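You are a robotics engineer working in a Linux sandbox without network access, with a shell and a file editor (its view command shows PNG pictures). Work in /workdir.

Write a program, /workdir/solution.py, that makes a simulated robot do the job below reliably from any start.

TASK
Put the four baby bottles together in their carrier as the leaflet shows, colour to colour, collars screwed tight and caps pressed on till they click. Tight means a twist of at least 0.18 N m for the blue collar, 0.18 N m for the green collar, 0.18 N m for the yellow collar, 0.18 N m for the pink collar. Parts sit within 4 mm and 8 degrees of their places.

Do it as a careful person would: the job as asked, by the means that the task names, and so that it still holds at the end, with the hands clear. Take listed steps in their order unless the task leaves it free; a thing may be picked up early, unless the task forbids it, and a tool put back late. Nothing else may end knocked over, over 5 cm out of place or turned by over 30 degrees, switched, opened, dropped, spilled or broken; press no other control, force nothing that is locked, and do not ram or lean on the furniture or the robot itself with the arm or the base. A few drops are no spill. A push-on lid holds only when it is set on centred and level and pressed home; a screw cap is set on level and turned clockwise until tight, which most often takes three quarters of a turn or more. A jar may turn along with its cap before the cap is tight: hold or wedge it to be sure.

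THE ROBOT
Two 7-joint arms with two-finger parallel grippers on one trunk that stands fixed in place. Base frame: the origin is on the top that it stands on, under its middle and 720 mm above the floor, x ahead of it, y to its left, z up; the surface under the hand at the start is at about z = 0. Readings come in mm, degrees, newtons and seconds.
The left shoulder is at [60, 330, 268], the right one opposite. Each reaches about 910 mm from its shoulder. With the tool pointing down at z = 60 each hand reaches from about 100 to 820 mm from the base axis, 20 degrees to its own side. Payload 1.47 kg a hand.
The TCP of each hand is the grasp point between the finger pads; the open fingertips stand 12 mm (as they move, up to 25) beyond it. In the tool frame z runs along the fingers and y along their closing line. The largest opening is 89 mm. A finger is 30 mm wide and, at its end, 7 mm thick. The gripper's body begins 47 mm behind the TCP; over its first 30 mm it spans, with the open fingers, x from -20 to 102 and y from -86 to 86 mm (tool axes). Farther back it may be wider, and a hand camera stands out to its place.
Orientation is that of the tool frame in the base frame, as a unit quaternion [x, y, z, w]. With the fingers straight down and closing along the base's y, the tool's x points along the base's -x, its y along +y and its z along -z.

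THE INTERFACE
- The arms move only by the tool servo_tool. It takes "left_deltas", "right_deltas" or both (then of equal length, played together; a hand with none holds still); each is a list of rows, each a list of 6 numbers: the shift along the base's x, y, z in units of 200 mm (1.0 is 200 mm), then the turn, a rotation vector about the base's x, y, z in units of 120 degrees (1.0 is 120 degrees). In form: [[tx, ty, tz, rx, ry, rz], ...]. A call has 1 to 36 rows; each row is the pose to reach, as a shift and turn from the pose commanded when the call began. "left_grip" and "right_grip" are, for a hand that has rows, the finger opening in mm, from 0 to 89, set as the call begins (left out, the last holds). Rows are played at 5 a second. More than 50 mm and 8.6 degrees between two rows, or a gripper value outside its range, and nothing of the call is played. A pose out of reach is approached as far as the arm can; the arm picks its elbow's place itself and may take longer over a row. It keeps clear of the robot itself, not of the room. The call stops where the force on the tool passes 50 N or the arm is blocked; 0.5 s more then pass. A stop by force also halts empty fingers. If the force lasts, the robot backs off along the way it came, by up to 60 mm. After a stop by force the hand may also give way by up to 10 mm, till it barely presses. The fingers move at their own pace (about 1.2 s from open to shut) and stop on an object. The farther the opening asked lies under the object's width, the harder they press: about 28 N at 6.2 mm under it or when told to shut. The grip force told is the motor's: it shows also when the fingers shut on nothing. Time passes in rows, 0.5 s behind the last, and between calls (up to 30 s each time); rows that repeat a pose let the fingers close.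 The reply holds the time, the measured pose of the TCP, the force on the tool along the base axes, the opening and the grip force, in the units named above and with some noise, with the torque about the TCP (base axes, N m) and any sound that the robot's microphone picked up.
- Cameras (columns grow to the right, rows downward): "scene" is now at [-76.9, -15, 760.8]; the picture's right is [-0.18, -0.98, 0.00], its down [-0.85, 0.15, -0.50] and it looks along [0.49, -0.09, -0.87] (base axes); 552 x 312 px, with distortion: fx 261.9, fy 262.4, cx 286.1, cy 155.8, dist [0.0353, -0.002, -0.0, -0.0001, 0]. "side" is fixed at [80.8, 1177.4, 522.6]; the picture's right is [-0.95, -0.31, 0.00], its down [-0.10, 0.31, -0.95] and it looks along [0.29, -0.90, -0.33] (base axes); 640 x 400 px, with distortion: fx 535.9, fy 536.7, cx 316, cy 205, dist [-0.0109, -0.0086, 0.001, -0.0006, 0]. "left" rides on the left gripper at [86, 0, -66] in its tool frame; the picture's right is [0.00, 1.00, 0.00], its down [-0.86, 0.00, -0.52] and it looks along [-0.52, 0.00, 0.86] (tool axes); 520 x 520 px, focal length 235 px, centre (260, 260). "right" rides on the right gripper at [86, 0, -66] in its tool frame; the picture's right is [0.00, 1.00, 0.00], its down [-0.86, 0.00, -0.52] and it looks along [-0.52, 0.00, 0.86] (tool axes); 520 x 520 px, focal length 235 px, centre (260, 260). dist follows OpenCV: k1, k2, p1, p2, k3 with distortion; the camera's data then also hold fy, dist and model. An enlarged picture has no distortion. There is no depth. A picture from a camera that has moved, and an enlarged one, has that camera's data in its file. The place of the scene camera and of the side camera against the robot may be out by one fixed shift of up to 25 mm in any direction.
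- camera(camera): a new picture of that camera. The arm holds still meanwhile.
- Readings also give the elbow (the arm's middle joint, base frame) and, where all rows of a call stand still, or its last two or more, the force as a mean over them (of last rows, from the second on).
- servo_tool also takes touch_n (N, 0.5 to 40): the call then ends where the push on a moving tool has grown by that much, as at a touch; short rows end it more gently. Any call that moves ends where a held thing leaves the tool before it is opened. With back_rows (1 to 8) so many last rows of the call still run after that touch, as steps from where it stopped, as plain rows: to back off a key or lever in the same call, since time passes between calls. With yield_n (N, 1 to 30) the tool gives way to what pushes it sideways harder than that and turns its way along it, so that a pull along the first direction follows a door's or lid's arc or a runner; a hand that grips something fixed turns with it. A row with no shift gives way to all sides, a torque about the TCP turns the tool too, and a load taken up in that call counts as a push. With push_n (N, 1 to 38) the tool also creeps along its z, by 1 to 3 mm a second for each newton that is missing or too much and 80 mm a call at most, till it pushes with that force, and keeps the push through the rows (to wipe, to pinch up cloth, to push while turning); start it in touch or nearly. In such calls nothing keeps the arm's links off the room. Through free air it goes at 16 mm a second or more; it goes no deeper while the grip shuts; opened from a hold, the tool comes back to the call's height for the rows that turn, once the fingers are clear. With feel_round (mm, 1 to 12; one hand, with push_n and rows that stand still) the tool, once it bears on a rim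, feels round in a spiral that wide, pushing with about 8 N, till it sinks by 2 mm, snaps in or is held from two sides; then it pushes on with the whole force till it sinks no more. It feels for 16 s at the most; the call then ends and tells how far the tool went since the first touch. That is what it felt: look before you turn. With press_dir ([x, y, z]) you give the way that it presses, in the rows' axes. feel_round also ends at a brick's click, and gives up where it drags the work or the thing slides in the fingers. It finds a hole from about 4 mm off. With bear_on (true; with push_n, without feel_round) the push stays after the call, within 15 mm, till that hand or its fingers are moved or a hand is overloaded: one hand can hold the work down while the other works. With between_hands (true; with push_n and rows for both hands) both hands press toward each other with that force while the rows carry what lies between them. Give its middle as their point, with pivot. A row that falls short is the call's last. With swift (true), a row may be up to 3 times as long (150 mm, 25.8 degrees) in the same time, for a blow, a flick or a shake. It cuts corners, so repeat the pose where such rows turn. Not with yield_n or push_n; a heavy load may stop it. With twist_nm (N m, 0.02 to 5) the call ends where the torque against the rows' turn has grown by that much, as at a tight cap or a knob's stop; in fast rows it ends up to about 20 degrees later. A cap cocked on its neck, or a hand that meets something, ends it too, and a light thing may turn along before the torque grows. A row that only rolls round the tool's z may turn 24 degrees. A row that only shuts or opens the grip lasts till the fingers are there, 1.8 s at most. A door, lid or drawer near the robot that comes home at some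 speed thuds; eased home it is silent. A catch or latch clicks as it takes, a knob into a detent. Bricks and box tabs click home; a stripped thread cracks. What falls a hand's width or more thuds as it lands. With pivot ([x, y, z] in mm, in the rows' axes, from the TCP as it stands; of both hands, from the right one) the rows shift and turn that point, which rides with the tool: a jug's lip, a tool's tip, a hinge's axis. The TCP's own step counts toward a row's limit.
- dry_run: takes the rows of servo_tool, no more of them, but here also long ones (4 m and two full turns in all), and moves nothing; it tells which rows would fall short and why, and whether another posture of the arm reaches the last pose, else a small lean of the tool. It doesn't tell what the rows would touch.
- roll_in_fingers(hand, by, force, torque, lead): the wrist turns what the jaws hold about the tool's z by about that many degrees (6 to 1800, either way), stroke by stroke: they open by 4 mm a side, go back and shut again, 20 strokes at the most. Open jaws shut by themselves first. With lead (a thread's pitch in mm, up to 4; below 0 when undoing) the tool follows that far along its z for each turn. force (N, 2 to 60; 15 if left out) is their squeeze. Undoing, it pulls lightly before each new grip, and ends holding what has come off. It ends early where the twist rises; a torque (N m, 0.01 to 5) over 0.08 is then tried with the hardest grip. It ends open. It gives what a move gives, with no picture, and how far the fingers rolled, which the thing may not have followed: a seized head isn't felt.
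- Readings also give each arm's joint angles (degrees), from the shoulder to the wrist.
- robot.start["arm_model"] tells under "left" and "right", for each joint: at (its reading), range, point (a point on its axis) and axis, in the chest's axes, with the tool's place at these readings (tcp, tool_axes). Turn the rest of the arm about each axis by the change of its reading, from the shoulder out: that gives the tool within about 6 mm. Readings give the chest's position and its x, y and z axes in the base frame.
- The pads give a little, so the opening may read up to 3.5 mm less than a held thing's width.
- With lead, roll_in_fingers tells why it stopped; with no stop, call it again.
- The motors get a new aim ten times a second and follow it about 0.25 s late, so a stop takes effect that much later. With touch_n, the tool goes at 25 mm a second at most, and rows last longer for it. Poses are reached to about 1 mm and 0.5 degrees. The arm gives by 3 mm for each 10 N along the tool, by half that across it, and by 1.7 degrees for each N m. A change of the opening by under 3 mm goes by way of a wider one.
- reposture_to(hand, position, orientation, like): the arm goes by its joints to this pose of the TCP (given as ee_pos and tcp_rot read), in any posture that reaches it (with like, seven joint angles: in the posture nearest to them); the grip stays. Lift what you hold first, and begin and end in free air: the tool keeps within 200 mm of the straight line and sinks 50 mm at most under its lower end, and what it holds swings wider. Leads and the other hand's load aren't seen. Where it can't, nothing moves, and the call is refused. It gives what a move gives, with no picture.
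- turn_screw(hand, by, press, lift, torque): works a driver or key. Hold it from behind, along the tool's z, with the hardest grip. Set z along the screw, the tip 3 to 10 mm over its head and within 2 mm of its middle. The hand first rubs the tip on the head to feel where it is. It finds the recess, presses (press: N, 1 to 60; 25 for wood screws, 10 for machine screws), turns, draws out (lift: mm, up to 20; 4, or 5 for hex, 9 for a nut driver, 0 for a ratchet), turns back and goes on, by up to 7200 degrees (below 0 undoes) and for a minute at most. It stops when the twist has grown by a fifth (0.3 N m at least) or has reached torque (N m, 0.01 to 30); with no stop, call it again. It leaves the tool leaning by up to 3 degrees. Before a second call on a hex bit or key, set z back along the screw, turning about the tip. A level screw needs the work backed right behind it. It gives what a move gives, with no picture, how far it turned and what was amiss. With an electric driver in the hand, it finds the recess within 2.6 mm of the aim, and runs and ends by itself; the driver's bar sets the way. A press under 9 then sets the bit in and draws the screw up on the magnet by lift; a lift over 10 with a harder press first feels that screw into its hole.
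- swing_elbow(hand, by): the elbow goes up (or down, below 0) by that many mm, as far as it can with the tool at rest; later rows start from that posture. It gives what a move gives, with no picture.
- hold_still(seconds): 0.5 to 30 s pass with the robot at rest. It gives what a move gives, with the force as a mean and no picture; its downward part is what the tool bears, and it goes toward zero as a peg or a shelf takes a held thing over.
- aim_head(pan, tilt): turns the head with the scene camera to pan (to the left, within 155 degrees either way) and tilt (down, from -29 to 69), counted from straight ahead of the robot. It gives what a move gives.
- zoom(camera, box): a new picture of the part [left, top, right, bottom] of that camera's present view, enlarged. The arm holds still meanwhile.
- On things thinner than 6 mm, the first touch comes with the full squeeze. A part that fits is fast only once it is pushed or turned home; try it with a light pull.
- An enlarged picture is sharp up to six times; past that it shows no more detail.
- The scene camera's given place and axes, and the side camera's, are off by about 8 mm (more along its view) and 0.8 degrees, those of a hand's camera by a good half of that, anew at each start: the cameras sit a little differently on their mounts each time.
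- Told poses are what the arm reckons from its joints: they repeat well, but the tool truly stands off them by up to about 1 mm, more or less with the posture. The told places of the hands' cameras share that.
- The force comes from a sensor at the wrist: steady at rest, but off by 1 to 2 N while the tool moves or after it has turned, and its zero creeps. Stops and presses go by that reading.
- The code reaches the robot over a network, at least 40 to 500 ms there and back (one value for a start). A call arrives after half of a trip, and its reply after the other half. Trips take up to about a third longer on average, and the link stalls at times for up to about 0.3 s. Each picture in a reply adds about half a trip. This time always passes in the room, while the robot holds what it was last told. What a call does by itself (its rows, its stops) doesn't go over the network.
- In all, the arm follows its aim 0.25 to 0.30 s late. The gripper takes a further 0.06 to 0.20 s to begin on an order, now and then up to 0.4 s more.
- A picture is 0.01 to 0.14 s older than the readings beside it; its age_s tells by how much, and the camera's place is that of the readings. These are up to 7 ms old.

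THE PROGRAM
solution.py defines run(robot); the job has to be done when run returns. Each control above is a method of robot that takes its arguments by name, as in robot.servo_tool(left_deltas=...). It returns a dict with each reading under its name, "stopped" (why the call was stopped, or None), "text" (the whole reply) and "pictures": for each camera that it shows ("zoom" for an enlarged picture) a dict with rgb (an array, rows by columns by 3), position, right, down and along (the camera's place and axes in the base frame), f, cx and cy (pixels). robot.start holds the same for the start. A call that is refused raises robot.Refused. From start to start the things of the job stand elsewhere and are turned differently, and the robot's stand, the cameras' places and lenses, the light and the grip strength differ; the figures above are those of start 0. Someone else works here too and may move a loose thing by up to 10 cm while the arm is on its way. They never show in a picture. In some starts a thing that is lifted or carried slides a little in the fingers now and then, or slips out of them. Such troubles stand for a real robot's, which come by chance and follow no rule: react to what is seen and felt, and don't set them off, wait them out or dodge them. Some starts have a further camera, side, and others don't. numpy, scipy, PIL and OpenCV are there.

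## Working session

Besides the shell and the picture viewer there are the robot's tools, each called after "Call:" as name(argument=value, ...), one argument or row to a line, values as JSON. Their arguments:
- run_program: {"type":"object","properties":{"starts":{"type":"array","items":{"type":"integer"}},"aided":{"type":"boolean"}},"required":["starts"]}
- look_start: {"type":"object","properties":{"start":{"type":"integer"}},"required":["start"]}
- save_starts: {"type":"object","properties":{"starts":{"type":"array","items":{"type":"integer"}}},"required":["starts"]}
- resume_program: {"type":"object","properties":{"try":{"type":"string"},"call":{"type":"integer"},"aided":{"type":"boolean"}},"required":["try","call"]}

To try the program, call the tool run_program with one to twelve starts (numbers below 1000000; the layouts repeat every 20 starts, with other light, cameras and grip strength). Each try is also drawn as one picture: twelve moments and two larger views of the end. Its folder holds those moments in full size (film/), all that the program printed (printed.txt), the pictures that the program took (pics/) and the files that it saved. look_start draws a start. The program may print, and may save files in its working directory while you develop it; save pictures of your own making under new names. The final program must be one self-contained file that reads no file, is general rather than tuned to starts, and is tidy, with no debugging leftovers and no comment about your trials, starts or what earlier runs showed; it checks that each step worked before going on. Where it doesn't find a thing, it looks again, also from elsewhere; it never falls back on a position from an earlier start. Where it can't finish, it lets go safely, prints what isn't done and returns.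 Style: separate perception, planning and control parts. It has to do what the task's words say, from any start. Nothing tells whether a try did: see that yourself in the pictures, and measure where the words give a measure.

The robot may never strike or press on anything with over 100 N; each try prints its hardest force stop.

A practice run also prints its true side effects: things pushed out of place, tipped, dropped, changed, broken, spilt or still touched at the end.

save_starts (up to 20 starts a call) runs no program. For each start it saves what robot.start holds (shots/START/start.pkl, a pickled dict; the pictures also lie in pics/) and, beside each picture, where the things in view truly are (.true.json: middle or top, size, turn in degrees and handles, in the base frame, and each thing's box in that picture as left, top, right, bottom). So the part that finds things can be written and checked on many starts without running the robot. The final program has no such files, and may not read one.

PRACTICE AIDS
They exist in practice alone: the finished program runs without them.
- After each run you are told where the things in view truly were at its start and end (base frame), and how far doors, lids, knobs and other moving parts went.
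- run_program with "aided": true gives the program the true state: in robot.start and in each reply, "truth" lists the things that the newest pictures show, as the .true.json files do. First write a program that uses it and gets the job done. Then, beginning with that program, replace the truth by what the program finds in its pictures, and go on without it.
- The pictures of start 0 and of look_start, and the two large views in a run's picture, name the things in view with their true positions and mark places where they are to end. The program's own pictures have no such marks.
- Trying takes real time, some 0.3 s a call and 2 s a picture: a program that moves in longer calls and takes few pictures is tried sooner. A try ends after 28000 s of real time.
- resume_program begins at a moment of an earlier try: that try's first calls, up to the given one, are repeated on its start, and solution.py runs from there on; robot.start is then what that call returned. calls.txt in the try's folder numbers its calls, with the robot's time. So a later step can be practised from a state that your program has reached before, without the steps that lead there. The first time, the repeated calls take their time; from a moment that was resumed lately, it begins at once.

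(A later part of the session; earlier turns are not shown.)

```bash
cd /workdir; cat src/a_models.py
```

```text
"""Assemble four baby bottles in their carrier: bottles, teats, collars, caps.

Sections: models of the things, perception, planning, control, the job.
Lengths are in mm, angles in degrees, places in the robot's base frame.
"""
from collections import Counter
from contextlib import suppress
from dataclasses import dataclass, field, replace
from functools import cache, cached_property
from itertools import chain as in_turn, groupby, islice, product
from typing import NamedTuple

import cv2
import numpy as np
from scipy import ndimage
from scipy.spatial.transform import Rotation

# ======================================================================================
# Models of the things
# ======================================================================================

UP = np.array([0.0, 0.0, 1.0])
HANDS = ("left", "right")
KINDS = ("bottle", "teat", "collar", "cap")
COLOURS = ("blue", "green", "yellow", "pink")
PAINTS = COLOURS + ("amber",)
GLASS, HOLE, UNPAINTED = len(PAINTS), len(PAINTS) + 1, -1


def unit(v):
    v = np.asarray(v, float)
    return v / np.maximum(np.linalg.norm(v, axis=-1, keepdims=True), 1e-9)


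def angle_between(a, b):
    return float(np.degrees(np.arccos(np.clip(unit(a) @ unit(b), -1, 1))))


def about(axis, degrees):
    """Rotation matrix for a turn about an axis."""
    return Rotation.from_rotvec(unit(axis) * np.radians(degrees)).as_matrix()


def swing(a, b):
    """The smallest rotation that takes direction a to direction b."""
    axis = np.cross(a, b)
    if np.linalg.norm(axis) < 1e-6:
        axis = np.cross(a, np.eye(3)[np.argmin(np.abs(a))])
    return about(axis, angle_between(a, b))


def heading(degrees):
    return np.array([np.cos(np.radians(degrees)), np.sin(np.radians(degrees)), 0.0])


def bearing(direction):
    return float(np.degrees(np.arctan2(direction[1], direction[0])))


def box_distance(points, low, high):
    """Signed distance from points to an axis-aligned box."""
    out = np.maximum(np.asarray(low) - points, points - np.asarray(high))
    return np.linalg.norm(np.maximum(out, 0), axis=-1) + np.minimum(out.max(-1), 0)


class Pose(NamedTuple):
    """Where the tool is and how it is turned."""
    position: np.ndarray
    rotation: np.ndarray

    DOWN = np.diag([-1.0, 1.0, -1.0])

    @staticmethod
    def facing(position, yaw, roll=0.0, pitch=0.0):
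        """The tool pointing down, then leant, then turned about the vertical."""
        lean = Rotation.from_rotvec([roll, pitch, 0], degrees=True).as_matrix()
        return Pose(np.array(position, float), about(UP, yaw) @ lean @ Pose.DOWN)

    @property
    def attitude(self):
        """The yaw, roll and pitch that facing takes."""
        upright = self.rotation @ self.DOWN
        turn = swing(upright[:, 2], UP) @ upright
        roll, pitch, _ = Rotation.from_matrix(turn.T @ upright).as_rotvec(degrees=True)
        return np.array([bearing(turn[:, 0]), roll, pitch])

    def raised(self, height):
        return Pose(self.position + height * UP, self.rotation)

    def backed(self, distance):
        return Pose(self.position - distance * self.rotation[:, 2], self.rotation)

    def apart(self, other):
        """The distance and the angle to another pose."""
        turn = Rotation.from_matrix(other.rotation @ self.rotation.T).magnitude()
        return np.array([np.linalg.norm(other.position - self.position), np.degrees(turn)])

    def toward(self, other, share):
        turn = Rotation.from_matrix(other.rotation @ self.rotation.T) ** share
        return Pose(self.position + share * (other.position - self.position), turn.as_matrix() @ self.rotation)

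    def to_tool(self, body):
        return body.moved(self.rotation.T, -self.position @ self.rotation)

    def to_base(self, body):
        return body.moved(self.rotation, self.position)


@dataclass
class Edges:
    """Points on the edges that a camera should see of a body.

    inward leads from each point onto the painted side, where paint names one."""
    points: np.ndarray
    tangents: np.ndarray
    inward: np.ndarray
    paint: np.ndarray

    def __getitem__(self, keep):
        return Edges(self.points[keep], self.tangents[keep], self.inward[keep], self.paint[keep])

    def moved(self, frame, origin):
        return Edges(self.points @ frame.T + origin, self.tangents @ frame.T, self.inward @ frame.T, self.paint)

    @staticmethod
    def join(pieces):
        return Edges(*(np.concatenate([getattr(p, name) for p in pieces])
                       for name in ("points", "tangents", "inward", "paint")))

    @staticmethod
    def line(start, end, spacing, inward=UP, paint=UNPAINTED):
        run = np.subtract(end, start)
        count = max(2, int(np.linalg.norm(run) / spacing))
        return Edges(start + np.outer((np.arange(count) + 0.5) / count, run), np.tile(unit(run), (count, 1)),
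                     np.tile(inward, (count, 1)), np.full(count, paint))

    @staticmethod
    def polygon(corners, spacing, paint):
        return Edges.join([Edges.line(a, b, spacing, unit(corners.mean(0) - (a + b) / 2), paint)
                           for a, b in zip(corners, np.roll(corners, -1, 0))])

    @staticmethod
    def circle(radius, height, spacing):
        count = max(8, int(2 * np.pi * radius / spacing))
        turn = (np.arange(count) + 0.5) * 2 * np.pi / count
        out = np.stack([np.cos(turn), np.sin(turn), np.zeros(count)], 1)
        return Edges(radius * out + height * UP, np.cross(UP, out), -out, np.full(count, UNPAINTED))


class Shape:
    """A body of revolution, given by (radius, height) pairs from its foot to its top."""

    def __init__(self, profile, painted=None, top_bore=0.0, foot_bore=0.0, bare=UNPAINTED):
        self.profile = np.array([(foot_bore, 0.0), *profile, (top_bore, profile[-1][1])], float)
        self.radius, self.height = self.profile.max(0)
        self.painted = painted or (0.0, self.height)
        self.steps = np.diff(self.profile, axis=0)
        self.normals = unit(self.steps[:, ::-1] * [1, -1])
        middles = self.profile[:-1, 1] + self.steps[:, 1] / 2
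        self.coloured = (middles >= self.painted[0]) & (middles <= self.painted[1])
        self.heights = self.profile[1:-1, 1] + 1e-4 * np.arange(len(profile))
        self.bare = bare
        self.sight_steps = np.geomspace(1.5, self.height + self.radius, 16)

    def radius_at(self, z):
        return np.interp(z, self.heights, self.profile[1:-1, 0])

    def contains(self, points, span=None, skin=0.5):
        low, high = span or (0.0, self.height)
        z = points[..., 2]
        inside = np.hypot(points[..., 0], points[..., 1]) < self.radius_at(z) - skin
        return inside & (z > low + skin) & (z < high - skin)

    def distance(self, points):
        """Signed distance from points, in the shape's frame, to its solid."""
        flat = np.stack([np.hypot(points[:, 0], points[:, 1]), points[:, 2]], -1)
        starts = self.profile[:-1].copy()
        steps = self.steps.copy()
        starts[0, 0], steps[0, 0], steps[-1, 0] = 0.0, self.profile[1, 0], -self.profile[-2, 0]
        offset = flat[:, None] - starts
        along = np.clip((offset * steps).sum(-1) / (steps * steps).sum(-1), 0, 1)
        gap = np.linalg.norm(offset - along[..., None] * steps, axis=-1).min(1)
        return np.where(self.contains(points, skin=0.0), -gap, gap)

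    def surface(self, around=12, spacing=10.0):
        """Points spread over the outside."""
        z = np.union1d(self.heights, np.arange(0, self.height, spacing))
        ring = np.array([heading(a) for a in np.arange(around) * 360 / around])
        return (self.radius_at(z)[:, None, None] * ring + z[:, None, None] * UP).reshape(-1, 3)

    def edges(self, eye, paint, spacing):
        """Outlines and creases as seen from eye, in the shape's frame."""
        edges = Edges.join([self._circles(eye, paint, spacing), self._flanks(eye, paint, spacing)])
        sight = unit(eye - edges.points)[:, None] * self.sight_steps[:, None]
        hidden = self.contains(edges.points[:, None] + sight).any(1)
        backed = self.contains(edges.points[:, None] - sight, self.painted).any(1)
        if self.coloured.all():
            hole = np.abs(np.hypot(*edges.points[:, :2].T)[:, None] - self.profile[[0, -1], 0]).min(1) < 0.01
            edges.paint = np.select([hole, backed], [HOLE, UNPAINTED], edges.paint)
        else:
            rim = np.abs(edges.points[:, 2, None] - self.painted).min(1) < 0.01
            end_on = abs(unit(eye - self.height / 2 * UP)[2]) > 0.97
            edges.paint = np.where((backed & ~rim) | (end_on & (edges.paint == paint)), UNPAINTED, edges.paint)
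        return edges[~hidden]

    @cache
    def _rings(self, spacing):
        """Points round every corner of the profile, with the faces below and above each."""
        rings = [(j, Edges.circle(r, z, spacing)) for j, (r, z) in enumerate(self.profile) if r > 0]
        corner = np.concatenate([np.full(len(ring.points), j) for j, ring in rings])
        return Edges.join([ring for _, ring in rings]), np.clip([corner - 1, corner], 0, len(self.steps) - 1)

    def _circles(self, eye, paint, spacing):
        rings, faces = self._rings(spacing)
        out, sight = -rings.inward, unit(eye - rings.points)
        normals = self.normals[faces]
        lit = normals[..., 0] * (out * sight).sum(1) + normals[..., 1] * sight[:, 2] > 0.03
        (ar, az), (br, bz) = normals.transpose(0, 2, 1)
        coloured = self.coloured[faces]
        free = faces[0] == faces[1]
        sharp = free | (ar * br + az * bz < 0.88) | (coloured[0] != coloured[1])
        outline = (lit[0] != lit[1]) & (ar * bz - az * br > 0)
        shown = lit & ~(free & [faces[0] == 0, faces[0] != 0])
        tinted = shown & coloured
        from_below = np.where(tinted.any(0), tinted[0], shown[0])
        step = unit(np.where(from_below[:, None], -self.steps[faces[0]], self.steps[faces[1]]))
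        paints = np.select([tinted[0] != tinted[1], outline], [paint, self.bare], UNPAINTED)
        return Edges(rings.points, rings.tangents, step[:, :1] * out + step[:, 1:] * UP,
                     paints)[(lit.all(0) & sharp) | outline]

    @cache
    def _meridian(self, spacing):
        """Points along the profile and the face that each lies on."""
        counts = np.round(np.linalg.norm(self.steps, axis=1) / spacing).astype(int)
        faces = np.repeat(np.arange(len(counts)), counts)
        along = np.concatenate([(np.arange(n) + 0.5) / max(n, 1) for n in counts])
        return self.profile[faces] + along[:, None] * self.steps[faces], faces

    def _flanks(self, eye, paint, spacing):
        places, faces = self._meridian(spacing)
        graze = ((places - [0, eye[2]]) * self.normals[faces]).sum(1)
        span = self.normals[faces, 0] * np.hypot(eye[0], eye[1])
        keep = np.tile(np.nonzero(np.abs(graze) < span)[0], 2)
        places, faces = places[keep], faces[keep]
        turn = np.arctan2(eye[1], eye[0]) + np.repeat([-1, 1], len(keep) // 2) * np.arccos(graze[keep] / span[keep])
        out = np.stack([np.cos(turn), np.sin(turn), 0 * turn], 1)
        points, tangents, inward = (flat[:, :1] * out + flat[:, 1:] * UP
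                                    for flat in (places, unit(self.steps[faces]), -self.normals[faces]))
        return Edges(points, tangents, inward, np.where(self.coloured[faces], paint, self.bare))


#SHAPES


@dataclass(eq=False)
class Part:
    """A bottle, teat, collar or cap: where the middle of its foot is and where its axis points."""
    kind: str
    colour: str
    origin: np.ndarray
    axis: np.ndarray = field(default_factory=UP.copy)

    @property
    def name(self):
        return "teat" if self.kind == "teat" else f"{self.colour} {self.kind}"

    @property
    def shape(self):
        return SHAPES[self.kind]

    @cached_property
    def frame(self):
        return swing(UP, self.axis)

    @property
    def middle(self):
        return self.at(self.shape.height / 2)

    @property
    def size(self):
        return np.hypot(self.shape.radius, self.shape.height / 2)

    @property
    def tilt(self):
        return angle_between(self.axis, UP)

    @property
    def lowest(self):
        r, z = self.shape.profile.T
        return self.origin[2] + (z * self.axis[2] - r * np.hypot(*self.axis[:2])).min()

    def at(self, height):
        return self.origin + height * self.axis

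    def moved(self, rotation, shift):
        return replace(self, origin=rotation @ self.origin + shift, axis=rotation @ self.axis)

    def reversed(self):
        """The part end for end, with its paint in the same place."""
        return replace(self, origin=self.at(sum(self.shape.painted)), axis=-self.axis)

    def upright(self):
        return replace(self, origin=self.middle - self.shape.height / 2 * UP, axis=UP)

    def sits_at(self, seat):
        """Whether the part is where that one is, as nearly as a picture can tell."""
        offset = self.middle - seat.middle
        return np.hypot(*offset[:2]) < 3.5 and abs(offset[2]) < 3.5 and self.tilt < 6

    def surface(self):
        return self.shape.surface() @ self.frame.T + self.origin

    def contains(self, points):
        return self.shape.contains((points - self.origin) @ self.frame)

    def distance(self, points):
        return self.shape.distance((points - self.origin) @ self.frame)

    def edges(self, eye, spacing):
        frame = self.frame
        return self.shape.edges((eye - self.origin) @ frame, PAINTS.index(self.colour), spacing).moved(frame, self.origin)


@dataclass(eq=False)
class Carrier:
    """The plate with its row of wells; its x runs along the row, its y toward the labels."""
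    origin: np.ndarray
    frame: np.ndarray
    colours: tuple

    FLOOR = 8.0
    PITCH = 80.0
    PLATE = np.array([[-165.0, -42.0, 0.0], [165.0, 48.0, 8.0]])
    LABEL = np.array([[-21.8, 34.1, 8.1], [21.8, 34.1, 8.1], [21.8, 44.8, 8.1], [-21.8, 44.8, 8.1]])
    BORE = (26.4, 20.0)
    size = 175.0

    @property
    def middle(self):
        return self.origin + self.FLOOR * UP

    def _slot(self, colour):
        return np.array([(self.colours.index(colour) - 1.5) * self.PITCH, 0.0, self.FLOOR])

    def well(self, colour):
        """The middle of that well's floor."""
        return self.origin + self.frame @ self._slot(colour)

    def moved(self, rotation, shift):
        return replace(self, origin=rotation @ self.origin + shift, frame=rotation @ self.frame)

    def _from_nearest_well(self, points):
        local = (points - self.origin) @ self.frame - self.FLOOR * UP
        local[..., 0] -= (np.clip(np.round(local[..., 0] / self.PITCH + 1.5), 0, 3) - 1.5) * self.PITCH
        return local

    def contains(self, points):
        return WELL.contains(self._from_nearest_well(points))

    def distance(self, points):
        plate = box_distance((points - self.origin) @ self.frame, *self.PLATE)
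        return np.minimum(plate, WELL.distance(self._from_nearest_well(points)))

    def edges(self, eye, spacing):
        local = (eye - self.origin) @ self.frame
        pieces = []
        for colour in self.colours:
            slot, paint = self._slot(colour), PAINTS.index(colour)
            ring = WELL.edges(local - slot, paint, spacing)
            pieces.append(ring[ring.paint != UNPAINTED].moved(np.eye(3), slot))
            pieces.append(Edges.polygon(self.LABEL + [slot[0], 0, 0], spacing, paint))
        edges = Edges.join(pieces).moved(self.frame, self.origin)
        bores = [Edges.circle(*self.BORE, spacing).moved(self.frame, self.well(colour)) for colour in self.colours]
        return Edges.join([edges[~blocked(edges.points, eye, [self])], *bores])


@dataclass(eq=False)
class Leaflet:
    """The leaflet on its stand, with the wall and the window behind it.

    origin is the middle of its foot; x leads to the wall."""
    origin: np.ndarray
    frame: np.ndarray

    HALF_WIDTH = 210.0
    size = np.inf
    SLOPE = np.array([np.sin(np.radians(28)), 0.0, np.cos(np.radians(28))])
    BOXES = (((190, -2e3, -1e3), (2e3, 2e3, 2e3)), ((160, -2e3, 0), (2e3, -230, 2e3)), ((112, -2e3, 0), (2e3, -230, 40)))

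    @property
    def middle(self):
        return self.origin

    def moved(self, rotation, shift):
        return replace(self, origin=rotation @ self.origin + shift, frame=rotation @ self.frame)

    def distance(self, points):
        local = (points - self.origin) @ self.frame
        block = box_distance(local, (0, -self.HALF_WIDTH, -50), (400, self.HALF_WIDTH, 280))
        board = np.maximum(block, local @ np.cross(self.SLOPE, [0, 1, 0]))
        return np.min([board] + [box_distance(local, *box) for box in self.BOXES], axis=0)

    def edges(self, eye, spacing):
        corners = np.outer([-1, 1], [0, self.HALF_WIDTH, 0])
        lines = [Edges.line(*corners, 2 * spacing)] + [Edges.line(c, c + 250 * self.SLOPE, 2 * spacing) for c in corners]
        return Edges.join(lines).moved(self.frame, self.origin)


@dataclass
class Trunk:
    """What one hand must avoid of the robot: the head's post, both arms' columns, the other arm's shoulder."""
    hand: str

    COLUMNS = np.array([[60.0, 330.0], [60.0, -330.0]])
    middle, size = np.zeros(3), np.inf

    @staticmethod
    def post_distance(points):
        return np.minimum(box_distance(points, (-110, -45, -50), (65, 45, 135)),
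                          box_distance(points, (-140, -22, -50), (25, 22, 900)))

    def distance(self, points):
        columns = np.linalg.norm(points[:, None, :2] - self.COLUMNS, axis=2)
        shoulder = np.maximum(columns[:, 1 - HANDS.index(self.hand)] - 135, 170 - points[:, 2])
        return np.min([self.post_distance(points), columns.min(1) - 62, shoulder], axis=0)


@dataclass
class Table:
    """What is known to be on the table."""
    carrier: Carrier = None
    leaflet: Leaflet = None
    ground: "Ground" = None
    loose: list = field(default_factory=list)
    stacks: dict = field(default_factory=lambda: {colour: [] for colour in COLOURS})
    done: set = field(default_factory=set)

    SEATS = {"bottle": 0.0, "teat": 103.0, "collar": 104.0, "cap": 111.5}
    HOME = {"bottle": 0.0, "teat": 103.0, "collar": 97.5, "cap": 110.0}

    @staticmethod
    def sort(kind, colour):
        """The kind and the paint of the part that a bottle of that colour takes."""
        return kind, "amber" if kind == "teat" else colour

    def parts(self):
        return self.loose + [part for stack in self.stacks.values() for part in stack]

    def things(self, *but):
        return [thing for thing in [self.carrier] + self.parts() if thing and thing not in but]

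    def fixtures(self, hand):
        return [Trunk(hand)] + ([self.leaflet] if self.leaflet else [])

    def missing(self):
        """The sorts of the parts whose places are not known."""
        sorts = [self.sort(kind, colour) for kind in KINDS for colour in COLOURS]
        for part in self.parts():
            sorts.remove((part.kind, part.colour))
        return sorts

    def seat(self, kind, colour):
        """The part as it stands when it has just been set in its place."""
        stack = self.stacks[colour]
        foot = stack[0].origin if stack else self.carrier.well(colour)
        return Part(*self.sort(kind, colour), foot + self.SEATS[kind] * UP)

    def settle(self, kind, colour):
        """Note that the part is right home."""
        stack = self.stacks[colour]
        stack[-1] = replace(stack[-1], origin=stack[0].origin + self.HOME[kind] * UP)
        self.done.add((kind, colour))

    def unseat(self, colour):
        """Note that the top part of that stack is no longer there."""
        self.done.discard((self.stacks[colour].pop().kind, colour))

    def move_carrier(self, carrier):
        """Take over a new place of the carrier, with all that stands in it."""
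        rotation = carrier.frame @ self.carrier.frame.T
        shift = carrier.origin - rotation @ self.carrier.origin
        self.stacks = {colour: [part.moved(rotation, shift) for part in stack] for colour, stack in self.stacks.items()}
        self.carrier = carrier


def blocked(points, eye, bodies):
    """Which of the points the bodies hide from eye."""
    hidden = np.zeros(len(points), bool)
    sight = unit(eye - points)
    for body in bodies:
        nearest = ((body.middle - points) * sight).sum(1)
        passing = np.linalg.norm(points + nearest[:, None] * sight - body.middle, axis=1)
        ask = (passing < body.size) & (nearest > -body.size) & ~hidden
        if ask.any():
            start = np.maximum(nearest[ask] - body.size, 2.0)
            along = start[:, None] + np.linspace(0, min(2 * body.size, 130), 28)
            hidden[ask] = body.contains(points[ask, None] + along[..., None] * sight[ask, None]).any(1)
    return hidden


def finger_reach(opening):
    """How far the fingertips stand beyond the TCP: they swing forward as they close."""
    return 12 + np.sqrt(55 ** 2 - (35.465 - (88.9 - opening) / 2) ** 2) - 42.04


def gripper_boxes(opening):
    """The hand as boxes (low corner, high corner) in the tool frame."""
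    pad, tip = opening / 2, finger_reach(opening)
    elbow = 66 + 0.23 * opening
    finger = [((-15, pad, tip - 10), (15, pad + 7, tip)),
              ((-15, pad, tip - 38), (15, pad + 13.5, tip - 10)),
              ((-17, pad + 2, tip - 56), (17, pad + 21, tip - 38)),
              ((-19, 15, tip - 66), (19, (pad + 21 + elbow) / 2, tip - 52)),
              ((-19, 15, tip - 96), (19, elbow, tip - 66))]
    mirrored = [((lo[0], -hi[1], lo[2]), (hi[0], -lo[1], hi[2])) for lo, hi in finger]
    body = [((-22, -50, -75), (22, 50, -47)), ((-37, -50, -150), (37, 50, -75)),
            ((-56, -30, -122), (-37, 30, -83)), ((37, -24, -135), (108, 24, -62))]
    return np.array(finger + mirrored + body, float)
```

```bash
cd /workdir; cat src/e_plan.py
```

```text
# ======================================================================================
# Planning
# ======================================================================================


class Chain:
    """One arm's kinematics, for many postures at once."""
    READY = np.array([0.0, 0.0, 0.0, 110.0, 0.0, 70.0, 0.0])

    def __init__(self, model, chest):
        self.at = np.radians(model["at"])
        self.low, self.high = np.radians(np.add(model["range"], [6, -6])).T
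        self.pivots, self.axes = np.add(model["point"], chest), unit(model["axis"])
        self.tool = Pose(np.add(model["tcp"], chest), Rotation.from_matrix(np.transpose(model["tool_axes"])).as_matrix())
        self.base = self.pivots[0] * [1, 1, 0]
        self.side = np.sign(self.base[1])

    def forward(self, joints):
        """The tool's places and rotations, and each joint's pivot and axis."""
        rotation, shift = np.tile(np.eye(3), (len(joints), 1, 1)), 0.0
        pivots, axes = [], []
        for pivot, axis, turn in zip(self.pivots, self.axes, (joints - self.at).T):
            pivots.append(rotation @ pivot + shift)
            axes.append(rotation @ axis)
            rotation = rotation @ Rotation.from_rotvec(np.outer(turn, axis)).as_matrix()
            shift = pivots[-1] - rotation @ pivot
        return rotation @ self.tool.position + shift, rotation @ self.tool.rotation, np.stack(pivots, 1), np.stack(axes, 1)

    def usual(self, pose):
        """A posture near the one in which the arm usually takes that pose."""
        azimuth = bearing(pose.backed(150).position - self.base)
        roll = (pose.attitude[0] - azimuth) % 360 - 180
        return self.READY + self.side * np.array([-azimuth, 0, 0, 0, 0, 0, roll])

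    def solve(self, poses):
        """Joint angles for the poses, and which of the poses they reach."""
        places, rotations = map(np.array, zip(*poses))
        joints = np.radians([self.usual(pose) for pose in poses])
        for _ in range(30):
            place, rotation, pivots, axes = self.forward(joints)
            miss = np.c_[(places - place) / 300, Rotation.from_matrix(rotations @ rotation.mT).as_rotvec()]
            levers = np.concatenate([np.cross(axes, place[:, None] - pivots) / 300, axes], 2)
            for _ in range(2):
                step = (levers @ np.linalg.solve(levers.mT @ levers + 1e-3 * np.eye(6), miss[..., None]))[..., 0]
                levers[((joints <= self.low) & (step < 0)) | ((joints >= self.high) & (step > 0))] = 0
            joints = np.clip(joints + step / np.maximum(np.abs(step).max(1, keepdims=True) / 0.4, 1), self.low, self.high)
        forearms = np.linspace(pivots[:, 3], pivots[:, 5], 8)
        clear = Trunk.post_distance(forearms).min(0) > 70
        return np.degrees(joints), clear & (np.linalg.norm(miss, axis=1) * 300 < 1.0)


@cache
def hand_cloud(opening):
    """Points (x, y, z, room wanted round it) on the outside of the hand and the wrist, in the tool frame."""
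    cloud = [(0.0, 0.0, z, 62.0) for z in range(-170, -300, -40)]
    for low, high in gripper_boxes(opening):
        spacing, room = (8, 1.5) if high[2] > -40 else (14, 6.0)
        grid = np.array(list(product(*(np.linspace(a, b, int((b - a) / spacing) + 2) for a, b in zip(low, high)))))
        cloud += [(*point, room) for point in grid[box_distance(grid, low, high) > -1e-6]]
    return np.array(cloud)


def placed(cloud, poses):
    return np.array([cloud[:, :3] @ rotation.T + position for position, rotation in poses])


def clearances(cloud, poses, bodies, ample=20.0):
    """For each pose and each body, the room left between the body and a cloud that rides on the tool."""
    points = placed(cloud, poses)
    wanted = np.broadcast_to(cloud[:, 3], points.shape[:2])
    room = np.empty((len(poses), len(bodies)))
    for k, body in enumerate(bodies):
        offset = points - body.middle
        near = np.einsum("ijk,ijk->ij", offset, offset) < (body.size + ample + wanted) ** 2
        gaps = np.full(near.shape, ample)
        gaps[near] = body.distance(points[near]) - wanted[near]
        room[:, k] = gaps.min(1)
    return room


@dataclass
class Grip:
    """A part as it sits in the tool frame, the width the fingers close to, and how awkward that is."""
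    held: Part
    width: float
    effort: float = 0.0

    @staticmethod
    def on(part, lean, height, offset, bite, effort):
        """The fingers pinch the part at that height, offset along their width and bite behind their tips."""
        axis = about([0, 1, 0], -lean) @ -UP
        width = 2 * part.shape.radius_at(height + np.linspace(-bite, 2, 8)).max()
        pinch = np.array([offset, 0.0, finger_reach(width) - bite])
        return Grip(replace(part, origin=pinch - height * axis, axis=axis), width, effort)

    def near(self, part, rotation):
        """The tool pose that holds the part so, turned as little as may be from that rotation."""
        rotation = swing(rotation @ self.held.axis, part.axis) @ rotation
        return Pose(part.origin - rotation @ self.held.origin, rotation)

    def poses(self, part):
        """The tool poses, all round the part's axis, that hold it so."""
        first = self.near(part, Pose.facing(part.origin, bearing(part.axis)).rotation if part.tilt < 170 else np.eye(3))
        return [self.near(part, about(part.axis, turn) @ first.rotation) for turn in range(0, 360, 15)]


def upright_grips(part):
    """Grips from over the part's top that leave its foot free."""
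    lowest = {"bottle": 95.5, "teat": 11.3, "collar": 2.5, "cap": 11.0}[part.kind]
    for lean in (0, 10, -10, 20, -20, 28, -28):
        offset, (cos, sin, _) = -7 * np.clip(lean / 20, -1, 1), np.abs(heading(lean))
        yield Grip.on(part, lean, lowest + (15 - abs(offset)) * sin + 5 * cos, offset, 5, abs(lean) / 10)


def side_grips(part, leans):
    """Grips at so many degrees to the part's axis, for turning it over."""
    heights = {"bottle": (50, 66), "teat": (8.5,), "collar": (7,), "cap": (15,)}[part.kind]
    for (rank, lean), height, offset, bite in product(enumerate(leans), heights, (0, -8, 8), (10, 5)):
        yield Grip.on(part, lean, height, offset, bite, 0.5 * rank + abs(offset) / 8 + (10 - bite) / 5)


class Stance(NamedTuple):
    """A pose at which to take or leave a part, and how wide to open there."""
    cost: float
    pose: Pose
    opening: float


class Transfer(NamedTuple):
    hand: str
    part: Part
    grip: Grip
    pick: Stance
    goal: Part


STAND_OFF = 65.0
LEAD_IN = {"bottle": 42.0, "teat": 30.0, "collar": 58.0, "cap": 52.0}


class GripPlanner:
    """Chooses hands, grips and poses that keep clear of what is on the table."""

    def __init__(self, table, chains):
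        self.table, self.chains = table, chains
        self.shunned = []

    def shun(self, hand, pose):
        """Remember that a pose did not work."""
        self.shunned.append((hand, pose))

    def next_transfer(self, part, seat):
        """The transfer that seats the part, else one that brings it nearer to that, else None."""
        spots = self.free_spots(part)
        standing = [replace(part, origin=spot, axis=UP) for spot in spots]
        attempts = [(part, upright_grips(part), [seat]), (part, upright_grips(part), standing)]
        if part.tilt > 25:
            lying = [self._laid(part, spot) for spot in spots]
            attempts += [(part, side_grips(part, (55, 62, 45)), standing),
                         (part, side_grips(part, (90, 110, 135, -135, 145, -145)), lying)]
        for other in sorted(self.table.loose, key=lambda o: np.linalg.norm(o.middle - part.middle))[1:3]:
            aside = [replace(other, origin=spot, axis=UP) for spot in spots]
            attempts.append((other, [*upright_grips(other), *side_grips(other, (55, 62))], aside))
        return next(filter(None, (self.transfer(*attempt) for attempt in attempts)), None)

    @staticmethod
    def _laid(part, spot):
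        """The part on its side at spot, with its top toward the nearer arm."""
        axis = unit(np.r_[Trunk.COLUMNS[int(spot[1] < 0)], 0] - spot)
        return replace(part, origin=spot + part.shape.radius * UP - part.shape.height / 2 * axis, axis=axis)

    def free_spots(self, part, count=10):
        """Bare places with room round them, handy for the arms and not far from the part."""
        spots = self.table.ground.bare_places(35)
        bodies = self.table.things(part) + self.table.fixtures("left")
        room = np.min([body.distance(spots + 10 * UP) for body in bodies], axis=0)
        reach = np.linalg.norm(spots[:, None, :2] - Trunk.COLUMNS, axis=2)
        cost = (np.abs(reach.min(1) - 470) + 2 * np.maximum(reach.max(1) - 680, 0) * (part.tilt < 25)
                + 0.4 * np.linalg.norm(spots - part.middle, axis=1) + 3 * np.maximum(90 - room, 0))
        chosen = []
        for k in np.argsort(cost):
            if room[k] > 50 and len(chosen) < count and all(np.linalg.norm(spots[k] - c) > 70 for c in chosen):
                chosen.append(spots[k])
        return chosen

    def transfer(self, part, grips, goals):
        """The best way to bring the part to one of the goals with one of the grips, or None."""
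        best, least = None, np.inf
        options = [(grip.effort + np.linalg.norm(part.middle - chain.base) / 300, hand, grip)
                   for grip in grips for hand, chain in self.chains.items()]
        for effort, hand, grip in sorted(options, key=lambda option: option[0]):
            pick = effort + 0.5 < least and self.stance(hand, grip, part, part)
            for rank, goal in enumerate(goals if pick else []):
                cost = effort + pick.cost + 0.3 * rank
                drop = cost + 0.5 < least and self.stance(hand, grip, goal, part)
                if drop and cost + drop.cost < least:
                    best, least = Transfer(hand, part, grip, pick, goal), cost + drop.cost
        return best

    def stance(self, hand, grip, part, *gone):
        """The best pose round the part's axis for that grip, with a way in and a way out, or None."""
        chain, things, fixtures = self.chains[hand], self.table.things(*gone), self.table.fixtures(hand)
        poses = [pose for pose in grip.poses(part) if self._tenable(chain, pose, grip.width)]
        if not poses:
            return None
        ways = [pose.backed(STAND_OFF) for pose in poses] + [pose.raised(LEAD_IN[part.kind]) for pose in poses]
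        joints, reached = chain.solve(poses + ways)
        strain = np.where(reached, self._strain(joints), np.inf).reshape(3, -1).max(0)
        strain += [self._doubt(hand, pose) + self._sight_cost(pose.backed(STAND_OFF), part, things) for pose in poses]
        stances = []
        for spare, effort in ((14, 0.0), (7, 2.0)):
            opening = round(grip.width + spare)
            open_ways = clearances(hand_cloud(opening), ways, things + fixtures).min(1).reshape(2, -1).min(0) > 2
            costs = np.where(open_ways, strain + effort + self._crowding(poses, opening, part, things + fixtures), np.inf)
            stances += [Stance(cost, pose, opening) for cost, pose in zip(costs, poses) if cost < np.inf]
            if costs.min() < 2:
                break
        return min(stances, key=lambda stance: stance.cost, default=None)

    def stroke(self, part, tcp, opening):
        """The hand, the first pose and the angle of the longest clockwise turn that can be made straight over the part."""
        strokes = []
        for hand, chain in self.chains.items():
            poses = [Pose.facing(tcp, bearing(tcp - chain.base) + yaw) for yaw in range(330, 15, -15)]
            joints, reached = chain.solve(poses + [pose.raised(40) for pose in poses])
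            beside = [t for t in self.table.things() if np.linalg.norm((t.middle - part.middle)[:2]) > 20]
            clear = clearances(hand_cloud(opening), poses, beside + self.table.fixtures(hand)).min(1) > 2
            free = clear & reached.reshape(2, -1).all(0)
            for run in (list(run) for ok, run in groupby(range(len(poses)), free.__getitem__) if ok):
                cost = -len(run) / 4 + self._strain(joints)[run].min() + self._doubt(hand, poses[run[0]]) + (hand == "left")
                strokes.append((cost, hand, poses[run[0]], 15.0 * (len(run) - 1)))
        return min(strokes, key=lambda stroke: stroke[0])[1:] if strokes else None

    @staticmethod
    def _tenable(chain, pose, width):
        """Whether the hand stays over the table, leans no more than it can, and is near enough to its arm."""
        cloud = hand_cloud(round(width))
        return (angle_between(pose.rotation[:, 2], -UP) < 66 and (placed(cloud, [pose])[0, :, 2] - cloud[:, 3]).min() > 0
                and np.linalg.norm(pose.backed(247).position - chain.pivots[1]) < 730)

    @staticmethod
    def _strain(joints):
        """The cost of each posture's nearness to the arm's limits."""
        swivel, elbow, wrist = np.abs(joints[:, [2, 3, 6]]).T
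        return wrist / 400 + np.maximum([swivel - 25, 40 - elbow, 2 * (elbow - 168), wrist - 140], 0).sum(0) / 8

    def _doubt(self, hand, pose):
        tried = sum(who == hand and (pose.apart(failed) < (40, 25)).all() for who, failed in self.shunned)
        return 12.0 * tried + (angle_between(pose.rotation[:, 2], -UP) / 50) ** 2

    @staticmethod
    def _sight_cost(hover, part, things):
        """How much the things beside the part hide of it and of what it stands on."""
        line = np.linspace(part.middle * [1, 1, 0] + 10 * UP, part.middle, 6)
        eye = hover.position + hover.rotation @ [86, 0, -66]
        beside = [t for t in things if isinstance(t, Part) and 30 < np.linalg.norm((t.middle - part.middle)[:2]) < 130]
        return 3.0 * blocked(line, eye, beside).mean()

    def _crowding(self, poses, opening, part, bodies):
        """The cost of the open hand's nearness to the bodies at each pose; infinite where it would touch them."""
        cloud = hand_cloud(opening)
        room = clearances(cloud, poses, bodies)
        points = placed(cloud, poses)
        sunk = np.maximum(self.table.ground.height(points) - points[..., 2], 0).max(1)
        cost = (np.maximum(10 - room, 0) ** 2).sum(1) / 20 + sunk / 4
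        return np.where((room.min(1) > 0) & (clearances(cloud, poses[:1], [part]) > -1).all(), cost, np.inf)


class RoutePlanner:
    """Finds ways for a hand, and what it holds, round its arm's column and over the things on the table."""
    CRUISE = 200.0

    def __init__(self, table, chains):
        self.table, self.chains = table, chains
        self.random = np.random.default_rng(0)

    def routes(self, hand, start, joints, goal, opening, held):
        """Lists of poses that lead from start to goal clear of everything, the plainest first."""
        chain, cloud = self.chains[hand], hand_cloud(round(opening))
        if held:
            cloud = np.r_[cloud, np.pad(held.surface(), ((0, 0), (0, 1)), constant_values=3.0)]
        floor = 0.0 if held or (start.apart(goal) < (60, 20)).all() else self.CRUISE
        first, last = self._polar(chain, start, joints), self._polar(chain, goal, chain.usual(goal))
        for vias in self._detours(first, last):
            sweep = self._sweep(chain, [first, *vias, last])
            lifts = self._lifts(hand, sweep, cloud, floor)
            if lifts is not None:
                route = [pose.raised(lift) for pose, lift in zip(sweep, lifts)]
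                if chain.solve(route[1:])[1].all():
                    yield route + [goal]

    @staticmethod
    def _polar(chain, pose, joints):
        """The pose as azimuth, radius and height about the arm's column, yaw against the azimuth, roll and pitch."""
        offset, (yaw, roll, pitch) = pose.position - chain.base, pose.attitude
        azimuth, wrist = bearing(offset), 180 + chain.side * joints[6]
        return np.array([azimuth, np.hypot(*offset[:2]), offset[2], wrist + (yaw - azimuth - wrist + 180) % 360 - 180, roll, pitch])

    def _detours(self, first, last):
        """Sets of poses to pass through: a straight line, then arcs, then ones drawn at random."""
        thirds = np.linspace(first, last, 4)[1:3]
        least = min(first[1], last[1], 260)
        sag = 0.9 * thirds[:, 1].mean() * (1 - np.cos(np.radians(first[0] - last[0]) / 2))
        for inward in (sag, sag + 60, sag + 140, 0, -80):
            yield [np.r_[via[0], max(via[1] - inward, least), via[2:]] for via in thirds]
        for _ in range(150):
            ends = [first + self.random.uniform(0, 0.6) * (last - first), last + self.random.uniform(0, 0.6) * (first - last)]
            yield [np.r_[end[0], self.random.uniform(least, max(end[1], 330)), end[2:] + self.random.normal(0, [20, 35, 3, 3])]
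                   for end in ends]

    @staticmethod
    def _sweep(chain, knots):
        steps = [knots[0]]
        for a, b in zip(knots, knots[1:]):
            length = np.linalg.norm([np.radians(b[0] - a[0]) * max(a[1], b[1]), *(b - a)[1:3]])
            steps += list(np.linspace(a, b, 2 + int(max(length / 28, np.abs(b - a)[3:].max() / 12)))[1:])
        return [Pose.facing(chain.base + radius * heading(azimuth) + height * UP, azimuth + yaw, roll, pitch)
                for azimuth, radius, height, yaw, roll, pitch in steps]

    def _lifts(self, hand, poses, cloud, floor):
        """How far to raise each pose so that the way rises once and falls once; None where that does not help."""
        things, fixtures = self.table.things(), self.table.fixtures(hand)
        if clearances(cloud, [pose.raised(150) for pose in poses[1:]], fixtures[:1]).min() < -1:
            return None
        points = placed(cloud, poses)
        ground = self.table.ground.height(points) if self.table.ground else 0.0
        lifts = np.maximum((ground + 20 + cloud[:, 3] - points[..., 2]).max(1), [floor - p.position[2] for p in poses]).clip(0)
        wanted = np.r_[[12.0] * len(things), np.minimum(clearances(cloud, poses[:1], fixtures)[0] - 1, 0)]
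        unsure = np.arange(len(poses))
        for _ in range(15):
            unsure = unsure[(clearances(cloud, [poses[k].raised(lifts[k]) for k in unsure], things + fixtures) < wanted).any(1)]
            if not len(unsure):
                rising, falling = np.maximum.accumulate(lifts), np.maximum.accumulate(lifts[::-1])[::-1]
                return ndimage.maximum_filter1d(np.minimum(rising, falling), 3)
            lifts[unsure] += 15
        return None
```

```bash
cd /workdir; grep -n "tighten\|MISHAP" runs/014_start0/log.txt | cut -c1-160 | head -50
```

```text
299:#280 [424] MISHAP the blue collar is not in the fingers, which stand at 0 mm
326:#301 [451] tighten blue
334:#309 [469] MISHAP the right hand did not get through: out of reach
358:#327 [498] tighten green
373:#342 [534] MISHAP the right hand did not get through: out of reach
378:#344 [536] tighten green
386:#352 [559] MISHAP the right hand did not get through: out of reach
410:#370 [585] tighten yellow
426:#386 [624] MISHAP the right hand did not get through: out of reach
431:#388 [626] tighten yellow
497:#454 [746] MISHAP the right hand did not get through: out of reach
521:#472 [775] tighten pink
537:#488 [812] MISHAP the right hand did not get through: out of reach
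542:#490 [814] tighten pink
573:#521 [882] MISHAP the right hand did not get through: out of reach
578:#523 [884] tighten blue
587:#532 [907] MISHAP the right hand did not get through: out of reach
592:#534 [909] tighten blue
686:#628 [1080] MISHAP the blue collar does not get tight
691:#630 [1082] tighten green
791:#730 [1251] MISHAP the green collar does not get tight
796:#732 [1253] tighten green
896:#832 [1416] MISHAP the green collar does not get tight
901:#834 [1419] tighten yellow
909:#842 [1434] MISHAP the right hand did not get through: out of reach
914:#844 [1436] tighten yellow
922:#852 [1458] MISHAP the right hand did not get through: out of reach
927:#854 [1460] tighten pink
1027:#954 [1623] MISHAP the pink collar does not get tight
1032:#956 [1625] tighten pink
1040:#964 [1640] MISHAP the right hand did not get through: out of reach
1045:#966 [1642] tighten blue
1054:#975 [1666] MISHAP the right hand did not get through: out of reach
1059:#977 [1668] tighten blue
1068:#986 [1692] MISHAP the right hand did not get through: out of reach
1073:#988 [1694] tighten green
1082:#997 [1717] MISHAP the right hand did not get through: out of reach
1087:#999 [1719] tighten green
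1096:#1008 [1743] MISHAP the right hand did not get through: out of reach
1101:#1010 [1745] tighten yellow
1110:#1019 [1768] MISHAP the right hand did not get through: out of reach
1115:#1021 [1770] tighten yellow
1124:#1030 [1793] MISHAP the right hand did not get through: out of reach
1129:#1032 [1795] tighten pink
1138:#1041 [1818] MISHAP the right hand did not get through: out of reach
1143:#1043 [1820] tighten pink
1152:#1052 [1844] MISHAP the right hand did not get through: out of reach
```

```bash
cd /workdir; sed -n '300,335p;358,386p' runs/014_start0/log.txt | cut -c1-270
```

```text
#281 [426]    r 1 {'right_grip': 61.4} [ 442.7 -177.1  116.5] [-163.    0.    0.] F [-0.1, -0.2, 0.0] Mz 0.0 w 61.4 q [ 52  -2 -30 139  -1  42   5] 
#282 [427]    r 3 {} [ 442.  -177.8  181.1] [-163.    0.    0.] F [-0.5, -0.2, 0.0] Mz -0.01 w 61.4 q [ 51  -9 -28 134  -6  54   8] 
#282 [427] search [('collar', 'blue')] [ 443.4 -175.1  117.9]
#284 [429]    r 4 {'right_grip': 88.0} [ 480.5 -159.1  250.4] [-158.   -0.    0.] F [0.3, -0.4, 0.1] Mz -0.01 w 88.4 q [ 51  -4 -28 118  -2  66   2] 
#285 [429]   camera 73
#285 [429] _find -> 1 views, gone [] 0.80 blue collar [ 464.4 -268.8    9.7] t3.3 ERR [-2.6 -3.8 -8.3] tilt 0
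#285 [429] search -> [] blue collar [ 464.4 -268.8    9.7] t3.3 ERR [-2.6 -3.8 -8.3] tilt 0
#285 [429] next_transfer -> right blue collar [ 464.4 -268.8    9.7] t3.3 ERR [-2.6 -3.8 -8.3] tilt 0 lean 0 cost 1.7 open 63 goal [373.8  49.7 121.5] t0
#287 [432]    r 9 {'right_grip': 63.0} [ 466.6 -266.2   89.2] [-121.    0.   -3.] F [-0.1, -0.3, 0.4] Mz -0.01 w 63.6 q [ 44   4 -35 138   0  41 -48] 
#288 [432]   zoom 74
#289 [432]   camera 75
#289 [432] sight 0.78 blue collar [ 466.3 -264.9   16.6] t0.5 ERR [-0.7  0.1 -1.4] tilt 0 moved [1.9 4.  6.9]
#290 [433]    r 2 {} [ 466.5 -264.5   88.1] [-121.    0.   -0.] F [0.1, -0.7, 0.3] Mz 0.0 w 63.6 q [ 44   3 -34 140   3  38 -52] 
#291 [436]    r 8 {'touch_n': 5} [ 466.2 -264.6   31.8] [-121.   -0.    0.] F [-0.3, 0.2, 0.0] Mz 0.01 w 63.6 q [ 44  14 -34 141  16  29 -62] 
#292 [438]    r 1 {'right_grip': 0.0} [ 466.3 -264.6   31.9] [-121.   -0.    0.] F [0.0, 0.3, 0.9] Mz 0.0 w 48.8 q [ 44  14 -34 141  16  29 -62] 
#293 [440]    r 3 {} [ 465.8 -264.5   57. ] [-121.   -0.    0.] F [0.0, -0.2, -0.7] Mz 0.0 w 48.8 q [ 46   9 -36 141  10  33 -58] 
#295 [444]    r 19 {} [374.5  49.9 195.8] [-135.   -0.    0.] F [0.2, -0.4, -0.1] Mz -0.01 w 48.8 q [ 62   6 -12 115   2  59   4] 
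#296 [444]   zoom 76
#296 [444] examine_held -> 0.67/86 origin [-0.6 -0.3 24.8] lean -2.6 roll 0.7 blue collar [373.6  49.3 180.5] t2.7 ERR [-0.4 -0.7 -1.5] tilt 0
#296 [444] examine_seat -> 0.61 carrier [372.9 -69.3  -0. ] 89.9 blue bottle [373.9  50.9  63. ] t0.0 ERR [0.9 0.9 0. ] tilt 0
#297 [446]    r 2 {} [374.6  52.3 189.6] [-135.    1.   -3.] F [-0.2, -0.2, 0.0] Mz 0.01 w 48.8 q [ 69  10 -19 112   3  62   3] 
#298 [449]    r 13 {'touch_n': 5} [375.5  52.6 137.2] [-135.    1.   -3.] F [-0.3, 0.2, 0.3] Mz -0.01 w 48.5 q [ 68  14 -18 116   4  54   3] ["stopped in row 13 (right hand): the force on the tool changed by as much as was asked; the commanded pose now lies on the row's
#299 [450]    r 1 {'right_grip': 63.0} [375.6  52.6 137.1] [-135.    1.   -3.] F [-0.1, 0.1, -0.2] Mz 0.0 w 62.9 q [ 68  14 -18 116   4  54   3] 
#300 [451]    r 3 {} [376.7  55.  202.2] [-135.    1.   -3.] F [0.5, 0.1, -0.4] Mz -0.01 w 62.9 q [ 67   9 -17 110   2  64   4] 
#301 [451]   zoom 77
#301 [451] check_seated -> 0.80/108 off [ 0.  -0.1 -1. ] blue collar [373.9  50.8 120.5] t0.7 ERR [-0.1 -0.2 -1.5] tilt 0
#301 [451] tighten blue
#303 [456]    r 21 {'right_grip': 58.0} [373.7  50.7 187.1] [20. -0. -0.] F [-0.6, -0.3, 2.6] Mz 0.0 w 57.7 q [  55    7   -4  116    0   58 -150] 
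#304 [459]    r 6 {'touch_n': 5} [374.4  50.9 148.3] [20. -0. -0.] F [-0.1, 0.2, -0.1] Mz -0.02 w 57.7 q [  59   10   -9  119    2   52 -151] 
#305 [461]    r 1 {'right_grip': 0.0} [374.1  51.  148.7] [20. -0.  0.] F [-0.3, -0.4, 0.1] Mz -0.01 w 42.9 q [  59   10   -9  118    2   52 -151] 
#306 [462]    r 4 {'push_n': 20} [376.4  53.3 148.9] [20. -0. -1.] F [-2.5, -4.6, 21.1] Mz 0.02 w 42.9 q [  59   10   -8  118    2   51 -151] 
#307 [466]    r 17 {'push_n': 20, 'twist_nm': 0.32} [373.9  52.2 145.1] [81. -0. -1.] F [-1.0, -2.2, 18.7] Mz 0.01 w 42.5 q [ 77  11 -27 119   7  50 145] 
#308 [468]    r 1 {'right_grip': 58.0} [373.5  52.1 145.3] [81.  0. -0.] F [1.1, 0.3, -2.3] Mz -0.01 w 57.7 q [ 77  11 -27 119   7  51 145] 
#309 [469]    r 2 {} [371.2  48.4 143.8] [81.  0.  0.] F [0.9, 0.4, -2.2] Mz 0.0 w 57.7 q [ 77  11 -27 120   6  51 145] 
#309 [469] MISHAP the right hand did not get through: out of reach
#310 [470]    r 1 {'right_grip': 57.7} [371.4  48.5 143.9] [81.  0.  0.] F [0.8, 0.1, -2.6] Mz -0.01 w 57.7 q [ 77  11 -27 120   6  51 145] 
#327 [498] tighten green
#329 [503]    r 20 {'right_grip': 58.0} [374.7 -30.2 187.7] [13.  0. -0.] F [-0.8, -0.1, 2.1] Mz 0.01 w 57.7 q [ 142  -64  -75  123  -60   88 -105] 
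#330 [506]    r 6 {'touch_n': 5} [373.2 -29.8 148.3] [14.  0.  0.] F [0.3, -0.1, -0.2] Mz -0.01 w 57.7 q [ 142  -65  -79  126  -64   83 -105] 
#331 [507]    r 1 {'right_grip': 0.0} [373.2 -29.9 148.4] [14.  0. -0.] F [-0.3, 0.2, 0.2] Mz -0.01 w 42.2 q [ 142  -65  -79  126  -64   83 -105] 
#332 [509]    r 4 {'push_n': 20} [374.  -28.2 148.1] [14. -0. -0.] F [-1.2, -5.4, 21.2] Mz -0.01 w 42.2 q [ 143  -65  -80  126  -64   83 -104] 
#333 [512]    r 15 {'push_n': 20, 'twist_nm': 0.32} [374.3 -28.6 144.4] [102.   0.  -0.] F [-4.7, -3.2, 20.4] Mz 0.03 w 42.2 q [140  -1 -96 132  -1  49 123] 
#334 [514]    r 1 {'right_grip': 58.0} [374.4 -28.7 144.6] [102.   0.  -0.] F [0.9, 0.4, -2.2] Mz -0.01 w 58.5 q [139  -1 -96 132  -1  49 123] 
#335 [515]    r 2 {} [372.3 -30.7 147.4] [102.   0.  -0.] F [0.9, 0.7, -2.3] Mz -0.01 w 58.5 q [128  -7 -83 132  -9  50 129] 
#336 [523]    r 36 {} [373.9 -30.4 156.5] [14. -0.  0.] F [0.4, -0.1, -0.2] Mz -0.01 w 58.5 q [ 143  -66  -78  125  -64   86 -104] 
#337 [524]    r 3 {'touch_n': 5} [373.5 -29.7 145.9] [14. -0.  0.] F [-0.2, -0.2, 0.0] Mz 0.01 w 58.5 q [ 143  -66  -80  126  -65   84 -104] 
#338 [526]    r 1 {'right_grip': 0.0} [373.3 -29.5 146.2] [14. -0. -0.] F [-0.6, 0.1, 0.3] Mz 0.0 w 42.5 q [ 143  -66  -79  126  -65   84 -104] 
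#339 [527]    r 4 {'push_n': 37} [374.5 -27.2 145.8] [14. -0. -1.] F [-4.9, -7.8, 35.9] Mz -0.05 w 42.5 q [ 143  -66  -80  126  -65   84 -104] 
#340 [531]    r 15 {'push_n': 37, 'twist_nm': 0.32} [375.1 -28.  141.7] [102.   1.   0.] F [-8.8, -9.2, 39.0] Mz 0.05 w 42.2 q [ 144   -5 -100  131   -6   49  126] 
#341 [533]    r 1 {'right_grip': 58.0} [375.  -28.4 141.8] [102.   1.   0.] F [1.0, 0.3, -2.6] Mz -0.01 w 58.5 q [143  -4 -99 131  -5  49 125] 
#342 [534]    r 2 {} [372.8 -32.2 138. ] [102.   0.  -0.] F [0.7, 0.5, -2.7] Mz 0.01 w 58.5 q [139   1 -96 133   2  47 120] 
#342 [534] MISHAP the right hand did not get through: out of reach
#343 [535]    r 1 {'right_grip': 58.5} [372.9 -32.2 138.1] [102.   0.  -0.] F [0.7, 0.3, -2.5] Mz 0.01 w 58.5 q [139   1 -96 133   2  47 120] 
#344 [536]    r 3 {} [372.3 -32.6 203.5] [102.  -0.  -0.] F [0.7, 0.4, -2.8] Mz 0.0 w 58.5 q [ 152   17 -113  127   18   60  107] 
#344 [536] search [] [372.8 -32.2 138. ]
#344 [536] search -> [] green cap [504.7 443.8  22.1] t0.1 ERR [-0.3 -0.2 -0.9] tilt 0
#344 [536] tighten green
#346 [544]    r 36 {'right_grip': 58.0} [373.6 -29.  186.8] [14.  0.  0.] F [-0.2, -0.2, -0.4] Mz 0.01 w 58.5 q [ 155   10 -114  128   11   56 -158] 
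#347 [547]    r 6 {'touch_n': 5} [373.8 -30.1 148.6] [14.  0.  0.] F [-0.4, 0.3, -0.2] Mz 0.0 w 58.5 q [ 151    2 -108  132    3   49 -152] 
#348 [548]    r 1 {'right_grip': 0.0} [374.6 -29.8 150.1] [14.  0.  0.] F [-0.4, 0.2, 2.6] Mz 0.0 w 26.3 q [ 151    2 -108  132    3   49 -152] 
#349 [550]    r 4 {'push_n': 20} [376.2 -28.2 150.1] [14. -0.  0.] F [-3.6, -3.4, 21.6] Mz -0.01 w 26.3 q [ 151    1 -107  131    0   50 -150] 
#350 [556]    r 17 {'push_n': 20, 'twist_nm': 0.32} [374.6 -29.4 149.6] [74.  0. -0.] F [-0.7, 2.4, 21.5] Mz 0.0 w 26.6 q [127  56 -98 127  58  76 108] 
#351 [558]    r 1 {'right_grip': 58.0} [374.6 -29.7 149.9] [74.  0. -0.] F [0.8, 0.6, -2.0] Mz 0.0 w 58.1 q [127  56 -98 127  58  76 108] 
#352 [559]    r 2 {} [371.8 -31.7 148.8] [74.  0. -0.] F [0.7, 0.6, -2.0] Mz 0.0 w 58.1 q [128  56 -99 128  58  76 108] 
#352 [559] MISHAP the right hand did not get through: out of reach
```

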